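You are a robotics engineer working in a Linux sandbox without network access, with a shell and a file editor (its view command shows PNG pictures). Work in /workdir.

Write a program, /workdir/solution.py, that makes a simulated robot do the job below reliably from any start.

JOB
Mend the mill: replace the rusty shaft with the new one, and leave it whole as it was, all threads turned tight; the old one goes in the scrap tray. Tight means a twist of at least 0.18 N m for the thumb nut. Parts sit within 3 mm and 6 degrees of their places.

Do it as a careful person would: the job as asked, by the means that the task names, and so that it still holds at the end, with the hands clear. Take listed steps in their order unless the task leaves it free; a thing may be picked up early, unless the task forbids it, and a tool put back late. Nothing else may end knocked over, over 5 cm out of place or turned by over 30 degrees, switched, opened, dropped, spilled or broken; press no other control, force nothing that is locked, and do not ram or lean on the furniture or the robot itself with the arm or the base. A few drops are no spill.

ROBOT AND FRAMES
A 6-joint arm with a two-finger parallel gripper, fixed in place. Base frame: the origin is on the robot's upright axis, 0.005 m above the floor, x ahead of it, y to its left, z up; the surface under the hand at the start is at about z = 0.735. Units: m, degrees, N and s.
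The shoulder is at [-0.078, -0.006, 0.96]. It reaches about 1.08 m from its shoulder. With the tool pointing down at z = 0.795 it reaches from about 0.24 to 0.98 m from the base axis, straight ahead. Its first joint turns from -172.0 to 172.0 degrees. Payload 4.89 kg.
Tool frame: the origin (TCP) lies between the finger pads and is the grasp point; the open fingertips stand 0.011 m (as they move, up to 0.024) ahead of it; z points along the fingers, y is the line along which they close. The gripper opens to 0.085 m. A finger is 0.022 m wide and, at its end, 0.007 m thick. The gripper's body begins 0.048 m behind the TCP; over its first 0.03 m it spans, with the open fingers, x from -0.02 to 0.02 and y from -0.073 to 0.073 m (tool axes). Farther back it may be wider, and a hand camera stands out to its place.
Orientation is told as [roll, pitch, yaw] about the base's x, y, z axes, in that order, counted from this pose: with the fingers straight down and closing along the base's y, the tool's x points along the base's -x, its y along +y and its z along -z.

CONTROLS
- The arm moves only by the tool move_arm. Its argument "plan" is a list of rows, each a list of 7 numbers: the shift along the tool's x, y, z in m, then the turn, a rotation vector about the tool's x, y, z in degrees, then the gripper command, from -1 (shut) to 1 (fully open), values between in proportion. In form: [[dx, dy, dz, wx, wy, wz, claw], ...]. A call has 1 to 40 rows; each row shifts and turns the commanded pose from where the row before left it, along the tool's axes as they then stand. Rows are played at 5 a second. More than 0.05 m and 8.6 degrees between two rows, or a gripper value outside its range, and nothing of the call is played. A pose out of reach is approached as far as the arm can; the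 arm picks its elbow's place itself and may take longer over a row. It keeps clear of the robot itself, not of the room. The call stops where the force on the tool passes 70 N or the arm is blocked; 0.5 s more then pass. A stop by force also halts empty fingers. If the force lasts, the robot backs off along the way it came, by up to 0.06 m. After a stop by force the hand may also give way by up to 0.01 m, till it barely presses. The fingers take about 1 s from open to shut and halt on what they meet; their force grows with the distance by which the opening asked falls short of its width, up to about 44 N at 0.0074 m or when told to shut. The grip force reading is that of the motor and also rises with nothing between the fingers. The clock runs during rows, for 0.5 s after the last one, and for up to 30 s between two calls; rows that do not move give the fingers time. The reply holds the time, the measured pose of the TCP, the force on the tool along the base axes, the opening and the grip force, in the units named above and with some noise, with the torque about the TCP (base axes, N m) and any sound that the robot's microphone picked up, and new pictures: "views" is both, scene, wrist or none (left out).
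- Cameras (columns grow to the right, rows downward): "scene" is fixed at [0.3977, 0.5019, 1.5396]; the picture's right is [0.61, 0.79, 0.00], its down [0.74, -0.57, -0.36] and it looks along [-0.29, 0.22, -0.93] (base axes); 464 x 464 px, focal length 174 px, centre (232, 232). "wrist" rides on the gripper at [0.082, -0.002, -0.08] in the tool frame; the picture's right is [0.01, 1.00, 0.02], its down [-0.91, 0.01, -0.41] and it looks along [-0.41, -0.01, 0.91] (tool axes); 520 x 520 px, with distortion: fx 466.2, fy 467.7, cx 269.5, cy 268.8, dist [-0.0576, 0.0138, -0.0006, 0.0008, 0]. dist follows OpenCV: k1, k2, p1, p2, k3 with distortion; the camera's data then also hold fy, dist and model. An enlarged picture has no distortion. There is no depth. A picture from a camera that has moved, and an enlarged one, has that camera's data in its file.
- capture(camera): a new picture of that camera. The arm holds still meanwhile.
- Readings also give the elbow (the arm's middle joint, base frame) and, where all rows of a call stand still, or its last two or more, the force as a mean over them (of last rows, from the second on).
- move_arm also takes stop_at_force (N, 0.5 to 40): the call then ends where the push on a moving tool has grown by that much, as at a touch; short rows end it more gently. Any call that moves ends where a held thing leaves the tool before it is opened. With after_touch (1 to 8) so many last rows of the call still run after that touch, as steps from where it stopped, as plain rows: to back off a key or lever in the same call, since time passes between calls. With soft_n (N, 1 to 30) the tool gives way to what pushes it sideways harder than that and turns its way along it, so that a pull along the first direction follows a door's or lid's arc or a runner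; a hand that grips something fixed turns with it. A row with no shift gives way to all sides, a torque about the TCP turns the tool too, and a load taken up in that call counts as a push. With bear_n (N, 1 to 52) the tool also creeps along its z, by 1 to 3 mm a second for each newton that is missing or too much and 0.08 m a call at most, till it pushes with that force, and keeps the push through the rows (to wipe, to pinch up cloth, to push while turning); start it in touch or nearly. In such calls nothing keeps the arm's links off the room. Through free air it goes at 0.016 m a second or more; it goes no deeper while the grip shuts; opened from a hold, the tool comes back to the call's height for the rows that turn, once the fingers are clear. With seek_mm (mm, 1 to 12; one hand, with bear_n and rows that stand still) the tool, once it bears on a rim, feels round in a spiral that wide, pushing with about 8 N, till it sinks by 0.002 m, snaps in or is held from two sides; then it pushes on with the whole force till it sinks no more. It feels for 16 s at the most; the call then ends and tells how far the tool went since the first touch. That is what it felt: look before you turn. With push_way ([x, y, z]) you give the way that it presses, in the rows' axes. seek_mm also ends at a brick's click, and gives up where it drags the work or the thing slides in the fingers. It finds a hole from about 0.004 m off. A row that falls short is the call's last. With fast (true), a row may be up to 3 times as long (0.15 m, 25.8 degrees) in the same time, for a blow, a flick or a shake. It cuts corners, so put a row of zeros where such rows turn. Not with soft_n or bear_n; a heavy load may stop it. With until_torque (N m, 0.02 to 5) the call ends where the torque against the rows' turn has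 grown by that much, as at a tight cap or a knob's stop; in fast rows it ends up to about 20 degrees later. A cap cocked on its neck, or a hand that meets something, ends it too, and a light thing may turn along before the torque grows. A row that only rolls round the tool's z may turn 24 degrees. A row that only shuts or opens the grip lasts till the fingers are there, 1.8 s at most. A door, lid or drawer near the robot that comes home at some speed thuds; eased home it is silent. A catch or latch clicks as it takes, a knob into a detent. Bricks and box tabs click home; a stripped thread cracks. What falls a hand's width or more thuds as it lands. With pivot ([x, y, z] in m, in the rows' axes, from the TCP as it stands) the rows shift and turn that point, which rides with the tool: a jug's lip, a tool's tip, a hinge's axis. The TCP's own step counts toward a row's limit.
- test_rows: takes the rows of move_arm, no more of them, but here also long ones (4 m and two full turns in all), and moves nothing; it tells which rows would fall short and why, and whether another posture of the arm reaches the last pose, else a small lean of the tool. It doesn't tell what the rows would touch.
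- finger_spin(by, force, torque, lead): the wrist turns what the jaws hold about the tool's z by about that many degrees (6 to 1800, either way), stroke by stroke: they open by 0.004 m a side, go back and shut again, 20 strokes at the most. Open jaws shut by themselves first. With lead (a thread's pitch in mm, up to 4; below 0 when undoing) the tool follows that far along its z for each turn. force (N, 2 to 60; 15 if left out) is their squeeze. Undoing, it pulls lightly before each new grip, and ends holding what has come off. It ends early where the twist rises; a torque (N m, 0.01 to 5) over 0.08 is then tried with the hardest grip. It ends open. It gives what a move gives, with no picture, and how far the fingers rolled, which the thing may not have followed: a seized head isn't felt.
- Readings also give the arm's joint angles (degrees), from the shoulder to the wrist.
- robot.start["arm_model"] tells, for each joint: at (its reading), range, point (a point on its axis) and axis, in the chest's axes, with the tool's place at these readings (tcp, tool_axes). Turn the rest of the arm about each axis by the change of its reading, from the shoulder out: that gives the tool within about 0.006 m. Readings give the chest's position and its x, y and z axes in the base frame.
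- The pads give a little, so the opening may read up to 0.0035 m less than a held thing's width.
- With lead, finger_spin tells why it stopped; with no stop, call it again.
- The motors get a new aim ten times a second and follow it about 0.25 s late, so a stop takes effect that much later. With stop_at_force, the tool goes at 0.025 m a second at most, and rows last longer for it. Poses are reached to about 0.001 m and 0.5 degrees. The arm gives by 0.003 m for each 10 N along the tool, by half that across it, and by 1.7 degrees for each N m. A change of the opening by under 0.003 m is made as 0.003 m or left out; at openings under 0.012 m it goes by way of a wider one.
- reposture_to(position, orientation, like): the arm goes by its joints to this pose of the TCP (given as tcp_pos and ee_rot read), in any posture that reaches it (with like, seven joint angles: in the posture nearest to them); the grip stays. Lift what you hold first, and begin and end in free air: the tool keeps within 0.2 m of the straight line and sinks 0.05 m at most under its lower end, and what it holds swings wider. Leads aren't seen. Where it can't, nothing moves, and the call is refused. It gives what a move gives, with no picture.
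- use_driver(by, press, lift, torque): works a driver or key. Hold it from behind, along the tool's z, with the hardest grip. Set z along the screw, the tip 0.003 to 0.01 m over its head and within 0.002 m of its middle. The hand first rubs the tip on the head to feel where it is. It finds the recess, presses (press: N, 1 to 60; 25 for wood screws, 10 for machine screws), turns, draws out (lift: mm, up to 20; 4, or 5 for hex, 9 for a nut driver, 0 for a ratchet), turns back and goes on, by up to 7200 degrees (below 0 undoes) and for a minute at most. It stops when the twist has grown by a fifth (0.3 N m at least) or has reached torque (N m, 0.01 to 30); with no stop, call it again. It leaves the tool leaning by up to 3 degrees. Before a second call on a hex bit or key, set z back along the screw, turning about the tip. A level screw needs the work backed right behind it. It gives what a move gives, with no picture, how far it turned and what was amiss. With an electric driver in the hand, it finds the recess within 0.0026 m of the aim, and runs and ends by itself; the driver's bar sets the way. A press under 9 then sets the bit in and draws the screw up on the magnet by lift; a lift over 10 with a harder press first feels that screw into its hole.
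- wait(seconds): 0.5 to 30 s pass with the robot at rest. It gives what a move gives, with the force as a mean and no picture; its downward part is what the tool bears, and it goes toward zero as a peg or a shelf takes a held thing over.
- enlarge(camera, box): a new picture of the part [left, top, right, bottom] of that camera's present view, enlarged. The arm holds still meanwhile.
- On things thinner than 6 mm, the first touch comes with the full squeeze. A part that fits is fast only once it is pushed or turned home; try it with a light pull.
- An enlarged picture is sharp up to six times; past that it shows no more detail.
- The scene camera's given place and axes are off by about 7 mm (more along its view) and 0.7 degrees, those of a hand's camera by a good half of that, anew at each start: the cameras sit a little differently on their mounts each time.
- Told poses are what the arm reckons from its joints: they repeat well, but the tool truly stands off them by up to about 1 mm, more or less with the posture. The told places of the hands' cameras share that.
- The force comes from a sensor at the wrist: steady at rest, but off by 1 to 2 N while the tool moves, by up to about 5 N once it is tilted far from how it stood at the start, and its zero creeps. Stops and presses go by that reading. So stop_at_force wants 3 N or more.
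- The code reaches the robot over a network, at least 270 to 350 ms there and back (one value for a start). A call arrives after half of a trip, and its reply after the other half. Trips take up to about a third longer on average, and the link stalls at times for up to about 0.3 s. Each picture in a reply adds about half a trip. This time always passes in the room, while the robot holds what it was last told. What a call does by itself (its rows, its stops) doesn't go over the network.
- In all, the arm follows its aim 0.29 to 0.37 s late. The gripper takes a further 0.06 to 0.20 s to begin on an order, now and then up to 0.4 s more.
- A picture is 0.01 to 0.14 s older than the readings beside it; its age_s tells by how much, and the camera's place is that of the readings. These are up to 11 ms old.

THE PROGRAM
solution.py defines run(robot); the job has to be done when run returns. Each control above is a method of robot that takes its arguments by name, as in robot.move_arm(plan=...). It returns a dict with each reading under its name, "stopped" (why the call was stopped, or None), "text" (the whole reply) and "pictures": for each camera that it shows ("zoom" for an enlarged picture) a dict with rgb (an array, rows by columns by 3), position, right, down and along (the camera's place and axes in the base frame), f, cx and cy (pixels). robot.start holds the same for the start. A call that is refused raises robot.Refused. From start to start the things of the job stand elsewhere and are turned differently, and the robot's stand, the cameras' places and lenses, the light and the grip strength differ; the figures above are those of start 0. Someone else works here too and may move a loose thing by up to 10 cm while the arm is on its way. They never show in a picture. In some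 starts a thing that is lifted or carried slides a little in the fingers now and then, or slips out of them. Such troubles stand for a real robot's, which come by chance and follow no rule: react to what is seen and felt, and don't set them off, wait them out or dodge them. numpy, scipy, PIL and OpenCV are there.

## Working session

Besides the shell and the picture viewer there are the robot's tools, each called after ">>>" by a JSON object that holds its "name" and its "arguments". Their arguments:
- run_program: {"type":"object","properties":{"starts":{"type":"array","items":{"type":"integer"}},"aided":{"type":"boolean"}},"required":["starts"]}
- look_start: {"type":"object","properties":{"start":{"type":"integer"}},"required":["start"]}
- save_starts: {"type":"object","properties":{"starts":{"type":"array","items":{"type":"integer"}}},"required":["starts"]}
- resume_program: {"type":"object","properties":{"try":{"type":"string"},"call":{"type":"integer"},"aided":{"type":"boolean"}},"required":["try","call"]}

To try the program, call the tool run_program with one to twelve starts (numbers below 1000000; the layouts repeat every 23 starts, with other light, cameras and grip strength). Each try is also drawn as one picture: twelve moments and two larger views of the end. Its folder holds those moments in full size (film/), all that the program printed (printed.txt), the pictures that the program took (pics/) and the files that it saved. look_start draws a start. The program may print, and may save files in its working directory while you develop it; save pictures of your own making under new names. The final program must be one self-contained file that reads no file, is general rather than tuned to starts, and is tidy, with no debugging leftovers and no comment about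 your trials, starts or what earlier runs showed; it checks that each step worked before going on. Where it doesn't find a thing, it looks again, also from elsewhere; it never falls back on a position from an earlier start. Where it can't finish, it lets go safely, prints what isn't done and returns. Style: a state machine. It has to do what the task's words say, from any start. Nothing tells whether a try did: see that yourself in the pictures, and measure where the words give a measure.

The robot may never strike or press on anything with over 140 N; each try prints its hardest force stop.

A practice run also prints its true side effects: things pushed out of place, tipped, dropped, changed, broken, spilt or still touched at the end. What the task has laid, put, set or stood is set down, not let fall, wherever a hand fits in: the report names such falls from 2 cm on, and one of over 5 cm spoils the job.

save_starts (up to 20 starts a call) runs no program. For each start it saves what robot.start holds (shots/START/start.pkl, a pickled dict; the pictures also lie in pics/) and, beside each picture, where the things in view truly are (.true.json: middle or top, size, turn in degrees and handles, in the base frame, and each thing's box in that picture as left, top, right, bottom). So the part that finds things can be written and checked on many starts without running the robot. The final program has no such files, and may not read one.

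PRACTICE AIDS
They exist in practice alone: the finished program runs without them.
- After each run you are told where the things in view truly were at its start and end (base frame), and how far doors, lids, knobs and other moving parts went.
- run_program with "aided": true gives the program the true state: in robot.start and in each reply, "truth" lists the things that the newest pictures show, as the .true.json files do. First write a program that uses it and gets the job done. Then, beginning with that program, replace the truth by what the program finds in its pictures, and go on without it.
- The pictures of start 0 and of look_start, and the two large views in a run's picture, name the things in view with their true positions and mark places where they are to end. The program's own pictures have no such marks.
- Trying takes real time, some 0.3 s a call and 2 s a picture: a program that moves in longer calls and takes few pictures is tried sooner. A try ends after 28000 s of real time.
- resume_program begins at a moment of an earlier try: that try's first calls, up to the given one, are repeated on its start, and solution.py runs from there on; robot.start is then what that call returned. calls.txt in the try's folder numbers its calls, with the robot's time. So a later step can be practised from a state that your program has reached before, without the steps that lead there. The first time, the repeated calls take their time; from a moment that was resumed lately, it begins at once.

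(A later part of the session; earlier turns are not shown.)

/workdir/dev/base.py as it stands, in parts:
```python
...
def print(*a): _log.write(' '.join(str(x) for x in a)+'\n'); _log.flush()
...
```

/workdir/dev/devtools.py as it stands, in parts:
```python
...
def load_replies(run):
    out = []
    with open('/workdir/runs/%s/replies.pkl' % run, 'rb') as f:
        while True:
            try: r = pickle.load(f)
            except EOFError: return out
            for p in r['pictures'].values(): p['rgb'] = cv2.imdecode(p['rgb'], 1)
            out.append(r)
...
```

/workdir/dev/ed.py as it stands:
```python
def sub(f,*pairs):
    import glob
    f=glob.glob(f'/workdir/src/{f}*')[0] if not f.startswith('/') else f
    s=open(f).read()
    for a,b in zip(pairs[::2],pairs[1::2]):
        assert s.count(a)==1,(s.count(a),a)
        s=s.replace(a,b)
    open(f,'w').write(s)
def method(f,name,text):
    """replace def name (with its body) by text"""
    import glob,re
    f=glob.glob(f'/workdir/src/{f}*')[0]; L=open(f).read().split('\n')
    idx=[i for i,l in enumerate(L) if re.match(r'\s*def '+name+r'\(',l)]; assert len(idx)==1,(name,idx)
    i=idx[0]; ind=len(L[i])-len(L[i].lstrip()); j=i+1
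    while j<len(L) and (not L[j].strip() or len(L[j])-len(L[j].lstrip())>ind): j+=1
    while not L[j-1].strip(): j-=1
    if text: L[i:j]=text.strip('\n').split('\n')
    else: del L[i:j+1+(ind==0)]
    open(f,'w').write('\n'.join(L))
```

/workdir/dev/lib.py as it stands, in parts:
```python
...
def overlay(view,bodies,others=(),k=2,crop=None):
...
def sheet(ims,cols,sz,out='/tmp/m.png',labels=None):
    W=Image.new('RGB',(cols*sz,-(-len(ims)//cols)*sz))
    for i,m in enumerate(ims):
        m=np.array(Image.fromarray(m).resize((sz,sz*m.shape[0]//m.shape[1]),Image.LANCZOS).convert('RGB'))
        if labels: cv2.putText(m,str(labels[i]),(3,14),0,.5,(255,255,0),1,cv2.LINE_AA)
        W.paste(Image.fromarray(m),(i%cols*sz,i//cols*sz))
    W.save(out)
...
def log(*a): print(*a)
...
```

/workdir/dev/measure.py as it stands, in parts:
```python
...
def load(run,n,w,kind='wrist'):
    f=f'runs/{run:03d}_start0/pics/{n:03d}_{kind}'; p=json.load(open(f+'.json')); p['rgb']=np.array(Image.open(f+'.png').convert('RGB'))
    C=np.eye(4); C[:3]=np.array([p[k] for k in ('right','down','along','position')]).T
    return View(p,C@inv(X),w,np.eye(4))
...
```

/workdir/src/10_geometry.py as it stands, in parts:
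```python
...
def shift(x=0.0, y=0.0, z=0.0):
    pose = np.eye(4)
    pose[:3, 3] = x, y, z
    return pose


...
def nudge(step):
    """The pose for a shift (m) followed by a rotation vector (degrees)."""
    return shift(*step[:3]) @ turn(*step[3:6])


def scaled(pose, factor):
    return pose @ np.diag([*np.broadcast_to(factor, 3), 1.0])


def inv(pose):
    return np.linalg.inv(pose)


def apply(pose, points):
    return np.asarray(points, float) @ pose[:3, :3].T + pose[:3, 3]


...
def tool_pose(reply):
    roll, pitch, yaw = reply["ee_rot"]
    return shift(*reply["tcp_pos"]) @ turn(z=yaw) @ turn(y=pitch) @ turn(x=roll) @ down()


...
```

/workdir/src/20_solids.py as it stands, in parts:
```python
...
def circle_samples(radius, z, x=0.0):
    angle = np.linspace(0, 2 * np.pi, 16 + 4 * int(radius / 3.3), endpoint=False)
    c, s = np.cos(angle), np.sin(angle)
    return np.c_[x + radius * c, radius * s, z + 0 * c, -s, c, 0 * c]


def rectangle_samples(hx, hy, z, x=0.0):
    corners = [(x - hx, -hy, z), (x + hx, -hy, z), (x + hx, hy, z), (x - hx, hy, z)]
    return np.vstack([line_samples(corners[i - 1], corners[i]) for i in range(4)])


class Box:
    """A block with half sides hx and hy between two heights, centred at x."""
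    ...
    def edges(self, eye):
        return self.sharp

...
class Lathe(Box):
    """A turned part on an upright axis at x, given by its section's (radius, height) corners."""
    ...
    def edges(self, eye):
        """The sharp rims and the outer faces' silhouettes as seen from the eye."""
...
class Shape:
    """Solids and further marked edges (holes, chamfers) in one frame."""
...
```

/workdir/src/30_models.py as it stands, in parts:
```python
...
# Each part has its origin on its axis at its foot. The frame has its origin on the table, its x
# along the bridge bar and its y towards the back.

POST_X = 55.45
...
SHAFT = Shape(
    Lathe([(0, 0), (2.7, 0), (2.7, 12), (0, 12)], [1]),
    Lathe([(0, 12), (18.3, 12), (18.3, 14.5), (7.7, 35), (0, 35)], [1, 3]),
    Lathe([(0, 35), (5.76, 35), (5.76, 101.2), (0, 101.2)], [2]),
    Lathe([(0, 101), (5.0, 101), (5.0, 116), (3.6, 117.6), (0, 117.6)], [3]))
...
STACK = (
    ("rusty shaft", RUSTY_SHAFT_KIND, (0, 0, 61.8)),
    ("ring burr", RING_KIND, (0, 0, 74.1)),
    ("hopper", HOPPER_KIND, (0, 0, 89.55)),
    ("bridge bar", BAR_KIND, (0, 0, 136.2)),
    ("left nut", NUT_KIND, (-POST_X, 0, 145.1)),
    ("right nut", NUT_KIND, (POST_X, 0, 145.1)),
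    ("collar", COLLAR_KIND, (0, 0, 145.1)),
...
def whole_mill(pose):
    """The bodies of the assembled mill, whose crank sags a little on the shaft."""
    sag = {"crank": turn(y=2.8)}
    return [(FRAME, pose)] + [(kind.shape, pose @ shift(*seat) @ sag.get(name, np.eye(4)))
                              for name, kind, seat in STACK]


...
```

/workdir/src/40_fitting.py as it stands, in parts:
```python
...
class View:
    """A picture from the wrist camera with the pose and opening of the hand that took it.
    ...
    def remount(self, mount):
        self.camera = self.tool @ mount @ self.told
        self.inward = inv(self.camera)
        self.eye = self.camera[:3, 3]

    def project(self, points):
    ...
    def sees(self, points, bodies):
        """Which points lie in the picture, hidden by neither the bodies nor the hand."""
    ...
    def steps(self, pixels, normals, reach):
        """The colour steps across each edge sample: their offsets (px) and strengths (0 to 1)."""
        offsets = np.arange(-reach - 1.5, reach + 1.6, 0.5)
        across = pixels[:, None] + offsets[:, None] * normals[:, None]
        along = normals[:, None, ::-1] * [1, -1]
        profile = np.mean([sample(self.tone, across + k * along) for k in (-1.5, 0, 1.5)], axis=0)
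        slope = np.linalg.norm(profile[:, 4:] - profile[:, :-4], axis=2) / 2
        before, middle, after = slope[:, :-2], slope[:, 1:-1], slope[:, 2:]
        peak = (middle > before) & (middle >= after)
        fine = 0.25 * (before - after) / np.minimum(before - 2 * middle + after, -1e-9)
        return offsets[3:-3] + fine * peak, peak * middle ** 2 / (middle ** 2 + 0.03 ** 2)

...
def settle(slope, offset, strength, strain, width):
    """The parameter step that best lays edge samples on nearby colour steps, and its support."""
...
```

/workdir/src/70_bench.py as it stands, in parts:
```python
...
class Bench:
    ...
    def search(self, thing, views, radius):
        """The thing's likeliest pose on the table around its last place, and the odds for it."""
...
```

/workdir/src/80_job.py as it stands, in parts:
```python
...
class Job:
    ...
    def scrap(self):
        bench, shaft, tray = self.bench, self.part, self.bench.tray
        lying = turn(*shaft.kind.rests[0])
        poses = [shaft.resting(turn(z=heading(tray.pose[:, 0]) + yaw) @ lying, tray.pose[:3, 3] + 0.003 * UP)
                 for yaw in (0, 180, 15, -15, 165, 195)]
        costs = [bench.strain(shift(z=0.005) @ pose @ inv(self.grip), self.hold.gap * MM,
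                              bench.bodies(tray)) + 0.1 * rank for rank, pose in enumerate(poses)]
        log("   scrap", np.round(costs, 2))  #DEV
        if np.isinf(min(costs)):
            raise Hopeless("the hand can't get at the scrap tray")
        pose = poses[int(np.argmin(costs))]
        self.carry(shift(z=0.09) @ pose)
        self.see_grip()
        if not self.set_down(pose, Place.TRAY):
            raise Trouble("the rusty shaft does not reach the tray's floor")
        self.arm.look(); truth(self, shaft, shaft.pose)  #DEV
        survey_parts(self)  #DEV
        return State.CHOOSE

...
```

View /tmp/m.png

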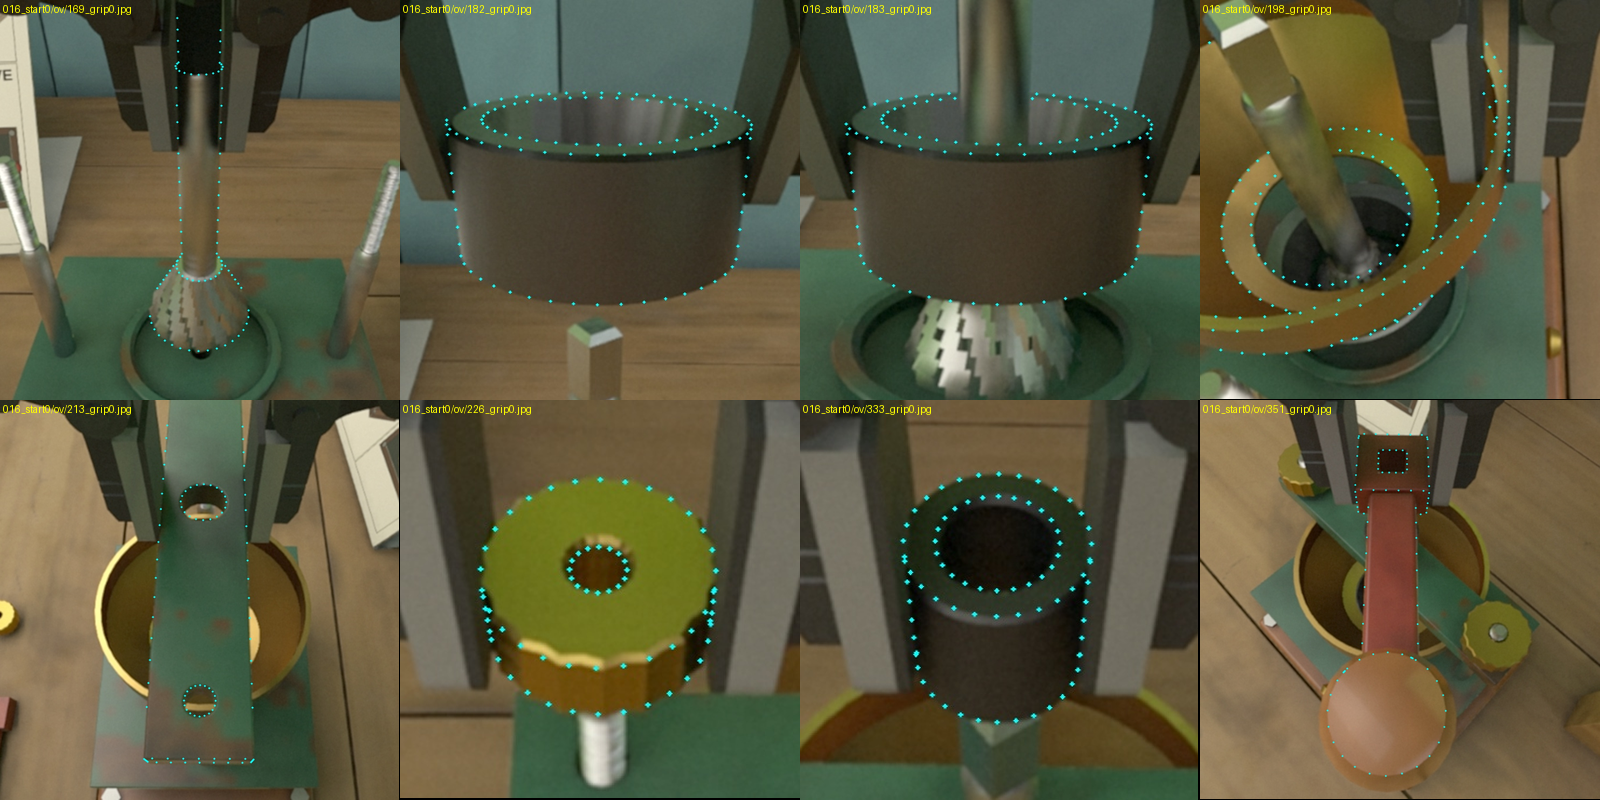

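```bash
cd /workdir && cat dev/dims.py; for s in 0 1 4 12 13 17; do echo $s $(grep 'set down' runs/016_start$s/log.txt | awk '{print $4}') '|' $(grep '  down' runs/016_start$s/log.txt | awk '{print $2}'); grep '  mill 0' runs/016_start$s/log.txt; grep gripped runs/016_start$s/log.txt | awk '{printf "%s ",$2}'; echo; done; cat > /tmp/t.py <<'EOF'
exec(open('/workdir/dev/lib.py').read())
D=pickle.load(open('runs/016_start12/parts.pkl','rb'))
V=[View(r['pictures']['wrist'],tool_pose(r),r['gripper_width'],D['mount']) for r in D['replies']]
K={n:k for n,k,_ in STACK}
T=[t for t in D['things'][1:8] if t[0]!='left nut']
sheet([overlay(v,[(K[T[i//2][0]].shape,scaled(T[i//2][1],T[i//2][2]))],k=4,crop=25) for i,v in enumerate(V)],4,400)
EOF
python3 /tmp/t.py
```

```text
D=dict(bhx=84.,bhy=66.,bz=11.,phx=69.,phy=58.,pz0=61.,seat_o=31.,seat_i=27.3,seat_c=28.5,seat_z=79.,seat_z1=77.,hole=4.3,post=4.4,post_z=133.,stud=2.6,stud_z=161.,px=55.5,
 pin=3.4,cone_r=18.3,cone_z=14.,cone_r1=8.5,cone_z1=35.,stem=5.75,stem_z=102.5,sq=4.1,sq_z=116.6,sq_top=2.9,top=118.,
 ring=26.2,ring_h=23.2,ring_i=21.,
 sk=30.,sk_z=12.,band_z=38.,hr=44.8,hh=47.,hi=41.6,hiz=38.,ledge_o=27.,ledge_i=21.,ledge_z=12.,
 bar_x=68.,bar_y=11.6,bar_h=8.9,bar_c=6.6,bar_e=3.6,
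 boss=5.5,nut_z=4.7,nut_r=12.2,nut_h=13.6,nut_i=3.6,
 col=10.6,col_h=19.5,col_i=7.,
 hub=11.5,hub_h=14.5,kh=4.6,arm_y=6.85,arm_x=83.,arm_z0=4.,arm_z1=11.,kx=73.,kr=10.5,kr0=7.,kr1=7.,kz=44.,kzm=29.)
D.update(bhx=80.9,bhy=69.5,bz=13.3,phx=69.86,phy=56.3,seat_o=31.94,seat_i=27.1,seat_c=28.6,seat_z=79.1,seat_z1=77.,hole=4.2,post=4.31,stud=2.73,stud_z=162.,px=55.45,pin=2.76,cone_r=18.25,cone_z=16.4,cone_r1=8.,cone_z1=35.5,stem=5.74,stem_z=101.4,sq=4.15,sq_z=116.2,
 ring=25.9,ring_h=23.27,ring_i=20.15,sk=29.9,sk_z=11.9,hh=46.9,hi=42.3,hr=45.,band_z=36.5,hiz=36.5,ledge_o=27.14,ledge_i=19.83,ledge_z=11.64,bar_x=67.82,bar_y=11.64,bar_h=8.0,bar_c=6.31,bar_e=3.5,
 boss=7.19,nut_z=4.05,nut_r=12.29,nut_h=12.62,nut_i=3.03,col=10.35,col_h=19.43,col_i=6.85,hub=10.68,hub_h=12.18,kh=4.2,arm_y=6.72,arm_x=80.,arm_z0=5.4,arm_z1=10.8,kx=72.9,kr=11.1,kr0=6.9,kr1=8.8,kz=41.9,kzm=27.)
def shapes(d):
    g=type('d',(),d)
    post=lambda x: Lathe([(0,74),(g.post,74),(g.post,g.post_z),(g.stud,g.post_z+1),(g.stud,g.stud_z-.8),(g.stud-.6,g.stud_z),(0,g.stud_z)],[5],x)
    return dict(
    frame=Shape(Box(g.bhx,g.bhy,0,g.bz,outline=False),Box(62,52,11,g.pz0,outline=False),Box(g.phx,g.phy,g.pz0,74),
        Lathe([(g.seat_o,74),(g.seat_o,g.seat_z),(g.seat_c,g.seat_z),(g.seat_i,g.seat_z1),(g.seat_i,74)],[1,2,3]),post(-g.px),post(g.px),marks=[circle_samples(g.hole,74),rectangle_samples(g.bhx,g.bhy,g.bz)]),
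    shaft=Shape(Lathe([(0,0),(g.pin,0),(g.pin,12),(0,12)],[1]),Lathe([(0,12),(g.cone_r,12),(g.cone_r,g.cone_z),(g.cone_r1,g.cone_z1),(0,g.cone_z1)],[1,3]),Lathe([(0,35),(g.stem,35),(g.stem,g.stem_z),(0,g.stem_z)],[2]),Box(g.sq,g.sq,g.stem_z,g.sq_z),marks=[rectangle_samples(g.sq_top,g.sq_top,g.top)]),
    ring=Shape(Lathe([(20,0),(g.ring,0),(g.ring,g.ring_h),(g.ring_i,g.ring_h),(15,9)],[1,2,3])),
    hopper=Shape(Lathe([(27.3,0),(g.sk,0),(g.sk,g.sk_z),(g.hr,g.band_z),(g.hr,g.hh),(g.hi,g.hh),(g.hi,g.hiz),(g.ledge_o,g.ledge_z),(g.ledge_i,g.ledge_z),(g.ledge_i,8),(27.3,8)],[1,2,3,4,5,6,7,8])),
    bar=Shape(Box(g.bar_x,g.bar_y,0,g.bar_h),marks=[circle_samples(g.bar_c,g.bar_h),circle_samples(g.bar_e,g.bar_h,-g.px),circle_samples(g.bar_e,g.bar_h,g.px)]),
    nut=Shape(Lathe([(3,0),(g.boss,0),(g.boss,g.nut_z),(g.nut_r,g.nut_z),(g.nut_r,g.nut_h),(g.nut_i,g.nut_h)],[1,3,4,5])),
    collar=Shape(Lathe([(g.col_i,0),(g.col,0),(g.col,g.col_h),(g.col_i,g.col_h)],[1,2,3])),
    crank=Shape(Box(g.hub,g.hub,0,g.hub_h),Box((g.arm_x-10)/2,g.arm_y,g.arm_z0,g.arm_z1,(g.arm_x+10)/2),Lathe([(0,11),(g.kr0,11),(g.kr,g.kzm-5),(g.kr,g.kzm+5),(g.kr1,g.kz),(0,g.kz)],[4],g.kx),marks=[rectangle_samples(g.kh,g.kh,g.hub_h)]))
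FINGER=Shape(Box(11.5,4.2,-38,.5,y=3.7,outline=False),Box(11.5,5,-38,-6,y=11,outline=False),Box(15,16,-58,-30,y=20,outline=False),Box(20,25,-90,-50,y=15,outline=False))
0 0.1 -0.5 -0.3 -0.1 1.1 0.2 0.3 3.4 | -0.5 -0 -0.2 -2.6 0.1 -0.6 -0.6 -2 -0.7
   mill 0.7 [0.2419 0.7317 0.7346] -38.28 k 0.003485 mount [-3.5 -0.2 7.5] [0.1 0.3 0.2] moved [0.6 -0.8 -0.9]
0.0216 0.0213 0.0244 0.0235 0.0232 0.0036 0.0524 0.0115 0.0115 0.0507 0.0053 0.0232 0.0249 0.0244 0.0204 0.0216 
1 -0.1 -0.5 -1.9 -0.3 0.1 -0.3 1 2.8 | -1.7 0.7 0 -2.1 0.4 0.1
   mill 0.75 [0.6888 0.2374 0.7333] -93.99 k 0.03104 mount [-6.2 -0.2 2.5] [-0.3 0.0 0.6] moved [-2.8 4.6 -2.1]
0.0219 0.0219 0.0252 0.0252 0.024 0.0036 0.054 0.012 0.0117 0.0519 0.0051 0.024 0.0252 0.0243 
4 -1.6 -1.4 0.2 0.4 0.5 |
   mill 0.72 [0.4504 0.6169 0.7469] -49.04 k -0.007767 mount [-5.6 -2.0 6.5] [-0.0 -0.3 -0.1] moved [1.6 -1.6 11.9]
0.0211 0.0211 0.025 0.025 0.023 0.0035 
12 -2.1 -2.1 -1.6 -1.9 -0.6 -1.1 0.2 4.6 | -1.3 -0.2 -0.6 -2.3 0 -0.8 -0.6 -2.6 -1.3
   mill 0.74 [0.5407 0.6930 0.7384] -50.87 k 0.02665 mount [-3.6 -2.1 4.7] [0.3 0.4 -0.1] moved [3.2 -1.7 1.8]
0.0221 0.0221 0.0252 0.0252 0.0241 0.0036 0.054 0.012 0.0115 0.054 0.0053 0.0241 0.0252 0.0249 0.0213 0.0221 
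13 0.3 -0.3 -0.4 -1.6 0.3 -0 1.1 5.7 | -1.1 0.4 -0.4 -1.8 0.7 0.2 0.1 -1.2 -0.4
   mill 0.68 [0.3089 0.6349 0.7437] -44.12 k -0.04119 mount [-1.1 -0.0 2.5] [-0.1 0.2 0.6] moved [2.8 -4.2 9.5]
0.0205 0.0205 0.0236 0.0232 0.0223 0.004 0.0505 0.0112 0.0109 0.0487 0.0053 0.0223 0.0236 0.0236 0.0195 0.0205 
17 -0.7 -1.5 -1.2 -1.5 -0.5 -0.5 -0.4 0.8 | -1.9 -0.9 -0.8 -2 -0 -1 -0.2
   mill 0.65 [0.4238 0.7114 0.7490] -48.08 k -0.03919 mount [-0.5 -3.3 8.2] [-0.2 0.1 0.3] moved [7.3 -13.9 12.9]
0.0204 0.0204 0.0237 0.0237 0.0226 0.0037 0.0503 0.0111 0.0111 0.0503 0.0052 0.0226 0.0229 0.0237 0.0196 
```

View /tmp/m.png

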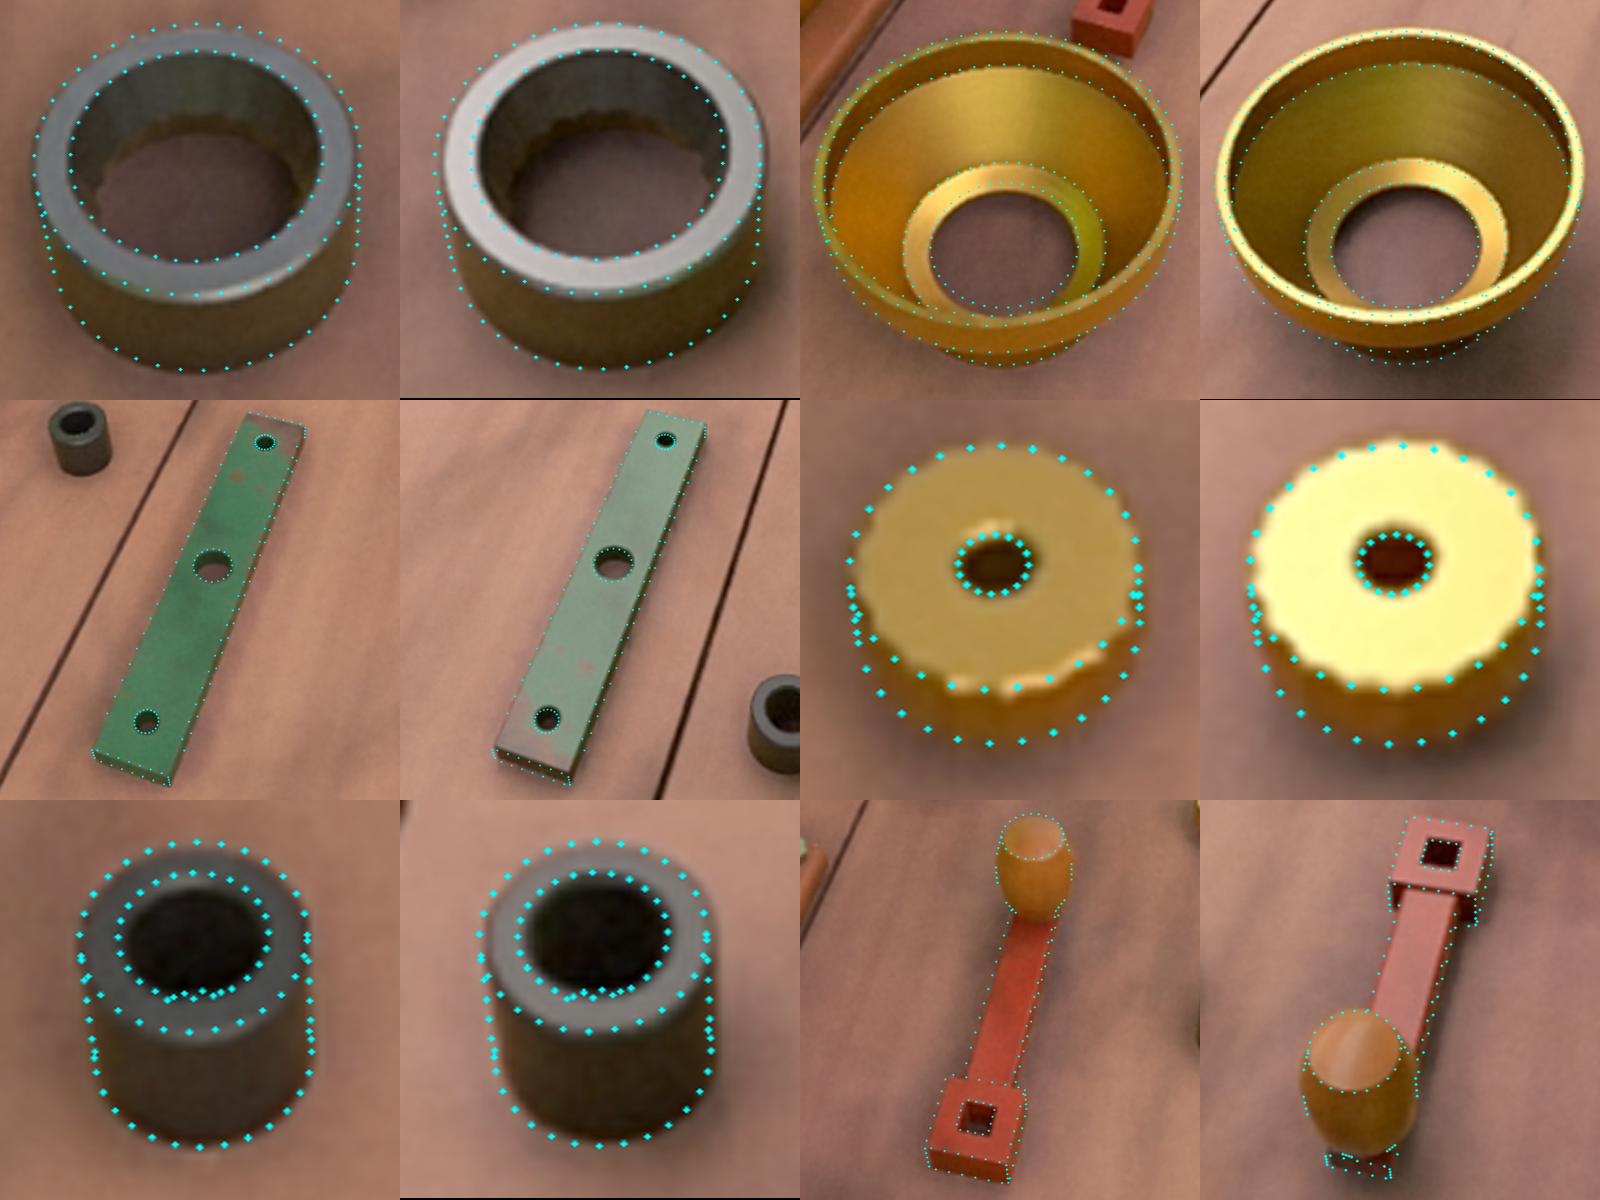

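```bash
cd /workdir && cat > /tmp/e.py <<'EOF'
import sys; sys.path.insert(0,'/workdir/dev'); sys.dont_write_bytecode=True
from ed import *
sub('40','''        slope = np.linalg.norm(profile[:, 4:] - profile[:, :-4], axis=2) / 2
        before, middle, after = slope[:, :-2], slope[:, 1:-1], slope[:, 2:]
''','''        level = np.exp(profile)
        slope = np.linalg.norm(level[:, 4:] - level[:, :-4], axis=2)
        before, middle, after = slope[:, :-2], slope[:, 1:-1], slope[:, 2:]
''','''        return offsets[3:-3] + fine * peak, peak * middle ** 2 / (middle ** 2 + 0.03 ** 2)''',
'''        energy = ((profile[:, 5:-1] - profile[:, 1:-5]) ** 2).sum(axis=2)
        return offsets[3:-3] + fine * peak, peak * energy / (energy + 0.06 ** 2)''')
EOF
python3 /tmp/e.py; cat > dev/refit.py <<'EOF'
exec(open('/workdir/dev/lib.py').read())
import re
D=dict(bhx=81.2,bhy=69.9,bz=10.6,phx=69.9,phy=56.3,pz0=60.2,pz1=73.1,seat_o=32.1,seat_c=28.1,seat_z=79.,seat_i=26.7,seat_z1=77.8,post=4.33,stud=2.7,stud_z=161.1,
 ring=26.2,ring_z0=.3,ring_z=22.4,ring_t=25.4,ring_h=23.2,ring_i=20.1,ring_b=16.5,ring_bz=9.,
 sk=29.9,sk_z0=0.,sk_z=11.2,hr=44.8,band=34.4,hh=46.1,hi=42.4,hhi=46.1,hi2=42.4,hiz=35.5,lo=27.1,lz=11.,li=19.8,liz=11.,
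 bar_x=67.8,bar_y=11.64,bar_0=0.,bar_h=8.,bar_c=6.3,bar_e=3.5,bar_hh=8.,
 boss=7.2,nut_z=4.1,nut_r=12.3,nut_h=12.6,nut_i=3.,nut_ih=12.7,
 col=10.5,col_0=.2,col_h=19.2,col_i=6.85,col_ih=19.4,
 hub=10.66,hub_0=0.,hub_h=12.1,kh=4.27,kh_z=12.1,arm_y=6.76,arm_x=80.,arm_z0=5.4,arm_z1=10.7,kx=72.95,kr0=6.7,kr=11.1,kr1=8.8,kz=41.9)
def shapes(d):
    g=type('d',(),d)
    P=[(0,73),(g.post,73),(g.post,132),(g.stud,133),(g.stud,g.stud_z-.8),(g.stud-.6,g.stud_z),(0,g.stud_z)]
    N=Shape(Lathe([(3,0),(g.boss,0),(g.boss,g.nut_z),(g.nut_r,g.nut_z),(g.nut_r,g.nut_h),(g.nut_i,g.nut_ih)],[1,3,4,5]))
    return {'frame':Shape(Box(g.bhx,g.bhy,0,g.bz,outline=False),Box(62,52,10,60.2,outline=False),Box(6,10,28,40,y=-62,outline=False),Box(g.phx,g.phy,g.pz0,g.pz1),
        Lathe([(g.seat_o,73),(g.seat_o,g.seat_z),(g.seat_c,g.seat_z),(g.seat_i,g.seat_z1),(g.seat_i,73)],[1,2,3]),Lathe(P,[5],-POST_X),Lathe(P,[5],POST_X),marks=[rectangle_samples(g.bhx,g.bhy,g.bz)]),
    'rusty shaft':SHAFT,
    'ring burr':Shape(Lathe([(20,0),(g.ring,g.ring_z0),(g.ring,g.ring_z),(g.ring_i,g.ring_h),(g.ring_b,g.ring_bz)],[1,2,3,4])),
    'hopper':Shape(Lathe([(27.3,0),(g.sk,g.sk_z0),(g.sk,g.sk_z),(g.hr,g.band),(g.hr,g.hh),(g.hi,g.hhi),(g.hi2,g.hiz),(g.lo,g.lz),(g.li,g.liz),(g.li,8),(27.3,8)],range(1,9))),
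    'bridge bar':Shape(Box(g.bar_x,g.bar_y,g.bar_0,g.bar_h),marks=[circle_samples(g.bar_c,max(g.bar_hh,g.bar_h)),circle_samples(g.bar_e,max(g.bar_hh,g.bar_h),-POST_X),circle_samples(g.bar_e,max(g.bar_hh,g.bar_h),POST_X)]),
    'left nut':N,'right nut':N,
    'collar':Shape(Lathe([(g.col_i,0),(g.col,g.col_0),(g.col,g.col_h),(g.col_i,g.col_ih)],[1,2,3])),
    'crank':Shape(Box(g.hub,g.hub,g.hub_0,g.hub_h),Box((g.arm_x-10)/2,g.arm_y,g.arm_z0,g.arm_z1,(g.arm_x+10)/2),Lathe([(0,11),(g.kr0,11),(g.kr,21.2),(g.kr,31.2),(g.kr1,g.kz),(0,g.kz)],[4],g.kx),marks=[rectangle_samples(g.kh,g.kh,max(g.kh_z,g.hub_h))])}
names=list(D); ND=len(names); x0=list(D.values()); spread=[.7]*ND; items=[]; runs={}
def par(s): i=len(spread); spread.extend(s); x0.extend([0]*len(s)); return slice(i,len(spread))
for s in (0,1,12,13,17):
    run='016_start%d'%s; R=load_replies(run); Q=pickle.load(open(f'/workdir/runs/{run}/parts.pkl','rb')); L=open(f'/workdir/runs/{run}/log.txt').read()
    mk=lambda r: View(r['pictures']['wrist'],tool_pose(r),r['gripper_width'],Q['mount'])
    m=par([.003]*3+[.3]*3); p=par([.003]*3+[1e-6,1e-6,.5,.002]); runs[s]=(m,p,Q)
    n=int(re.search(r'SURVEY.*call (\d+)',L)[1])
    for r in R[n-5:n+1]: items.append((mk(r),Q,m,p,par([.0003]*3),None,None,8))
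    for k,(nm,_,_) in enumerate(STACK):
        c=int(re.search(r'GRASP %s t .*call (\d+)'%nm,L)[1])
        while not R[c+1]['pictures']: c+=1
        items.append((mk(R[c+1]),Q,m,p,par([.0003]*3),None,None,k+1))
    for i,t in enumerate([t for t in Q['things'][1:8] if t[0]!='left nut']):
        q=par([.002,.002,1e-7,1e-6,1e-6,1]); c=int(re.search(r'CHOOSE %s t .*call (\d+)'%t[0],L)[1])
        for r in Q['replies'][2*i:2*i+2]+[R[c]]: items.append((mk(r),Q,m,p,par([.0003]*3),t,q,0))
x0=np.array(x0,float); spread=np.array(spread); x=np.zeros(len(x0))
def bodies(x,S,it):
    v,Q,m,p,e,t,q,n=it; v.remount(shift(*x[e])@nudge(x[m])@Q['mount']); k=Q['size']*(1+x[p][6])
    if t: return [(S[t[0]],scaled(shift(z=x[p][2])@t[1]@nudge(x[q]),k))]
    return [(S[nm],b[1]) for nm,b in zip(['frame']+[a[0] for a in STACK[:n]],whole_mill(scaled(Q['mill']@nudge(x[p]),k)))]
for width in (2,1.5,1.2,1,1,1):
    Ss=[shapes(dict(zip(names,(x0+x)[:ND]+1e-4*np.eye(ND+1,ND)[i]))) for i in range(ND+1)]; A=[];O=[];W=[]
    for it in items:
        v=it[0]; B=bodies(x,Ss[-1],it)
        def E(B): return np.vstack([np.c_[apply(po,e[:,:3]),e[:,3:]@po[:3,:3].T] for sh,po in B for e in [sh.edges(apply(inv(po),v.eye))]])
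        e=E(B); ok=v.sees(e[:,:3],B); e=e[ok]; px=v.project(e[:,:3]); al=v.project(e[:,:3]+.1*e[:,3:])-px; al/=np.linalg.norm(al,axis=1)[:,None]+1e-12; nr=al[:,::-1]*[1,-1]
        J=np.zeros((len(px),len(x)),np.float32)
        for i in list(range(ND))+[j for sl in it[2:7] if isinstance(sl,slice) for j in range(sl.start,sl.stop)]:
            h=1e-4/spread[i] if i<ND else 1e-3; y=x.copy(); y[i]+=h*spread[i]; e2=E(bodies(y,Ss[min(i,ND)],it))
            if len(e2)==len(ok): J[:,i]=((v.project(e2[ok,:3])-px)*nr).sum(1)/h
        o,w=v.steps(px,nr,np.ceil(2.5*width)); rep=3 if it[5] else 1; A+=[J]*rep;O+=[o]*rep;W+=[w]*rep
    st,su=settle(np.vstack(A),np.vstack(O),np.vstack(W),x/spread,width); x+=st*spread; print(width,su,flush=True)
print({n:(a,round(a+b,2)) for n,a,b in zip(names,x0.tolist(),x.tolist())})
for s,(m,p,Q) in runs.items(): print(s,x[m][:3]*1000,x[m][3:],x[p][:3]*1000,x[p][6])
EOF
time python3 dev/refit.py
```

```text
2 0.8894846350472091
1.5 0.8625019463803248
1.2 0.8339421159607245
1 0.8056127392090823
1 0.8056672329644202
1 0.8071909151246532
{'bhx': (81.2, 82.38), 'bhy': (69.9, 66.91), 'bz': (10.6, 9.35), 'phx': (69.9, 69.87), 'phy': (56.3, 56.29), 'pz0': (60.2, 60.2), 'pz1': (73.1, 73.01), 'seat_o': (32.1, 32.22), 'seat_c': (28.1, 28.04), 'seat_z': (79.0, 79.03), 'seat_i': (26.7, 26.81), 'seat_z1': (77.8, 77.77), 'post': (4.33, 4.31), 'stud': (2.7, 2.63), 'stud_z': (161.1, 160.84), 'ring': (26.2, 26.13), 'ring_z0': (0.3, -0.92), 'ring_z': (22.4, 21.59), 'ring_t': (25.4, 25.4), 'ring_h': (23.2, 22.56), 'ring_i': (20.1, 20.24), 'ring_b': (16.5, 16.5), 'ring_bz': (9.0, 8.87), 'sk': (29.9, 29.62), 'sk_z0': (0.0, -0.99), 'sk_z': (11.2, 11.08), 'hr': (44.8, 44.65), 'band': (34.4, 34.6), 'hh': (46.1, 46.21), 'hi': (42.4, 42.34), 'hhi': (46.1, 46.12), 'hi2': (42.4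, 42.53), 'hiz': (35.5, 34.87), 'lo': (27.1, 27.01), 'lz': (11.0, 11.07), 'li': (19.8, 20.22), 'liz': (11.0, 7.9), 'bar_x': (67.8, 67.86), 'bar_y': (11.64, 11.57), 'bar_0': (0.0, -0.36), 'bar_h': (8.0, 7.85), 'bar_c': (6.3, 6.41), 'bar_e': (3.5, 3.55), 'bar_hh': (8.0, 8.0), 'boss': (7.2, 4.92), 'nut_z': (4.1, 4.34), 'nut_r': (12.3, 12.21), 'nut_h': (12.6, 13.11), 'nut_i': (3.0, 3.17), 'nut_ih': (12.7, 13.22), 'col': (10.5, 10.51), 'col_0': (0.2, -0.23), 'col_h': (19.2, 18.42), 'col_i': (6.85, 6.43), 'col_ih': (19.4, 18.02), 'hub': (10.66, 10.52), 'hub_0': (0.0, -0.35), 'hub_h': (12.1, 11.77), 'kh': (4.27, 4.33), 'kh_z': (12.1, 11.99), 'arm_y': (6.76, 6.3), 'arm_x': (80.0, 80.65), 'arm_z0': (5.4, 5.17), 'arm_z1': (10.7, 11.02), 'kx': (72.95, 73.24), 'kr0': (6.7, 6.99), 'kr': (11.1, 11.31), 'kr1': (8.8, 8.76), 'kz': (41.9, 41.62)}
0 [-0.515  0.063 -0.47 ] [-0.002  0.207 -0.003] [-0.161 -0.13   0.689] -0.0007019508030057121
1 [-0.383 -0.102  0.078] [-0.035  0.072 -0.068] [-0.281 -0.026  0.228] -0.0009880103142349494
12 [ 0.708 -0.04  -0.203] [-0.06   0.016  0.001] [-0.225 -0.11  -0.932] 0.0027589896026207605
13 [-0.349 -0.184 -0.593] [-0.014  0.245  0.06 ] [-0.002 -0.248  0.639] 0.0003881220970814336
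17 [ 0.006 -0.19   0.466] [-0.1    0.129  0.144] [ 0.087 -0.18  -1.203] 0.0022164875345135966
real	1m45.989s
user	2m13.842s
sys	0m9.196s
```

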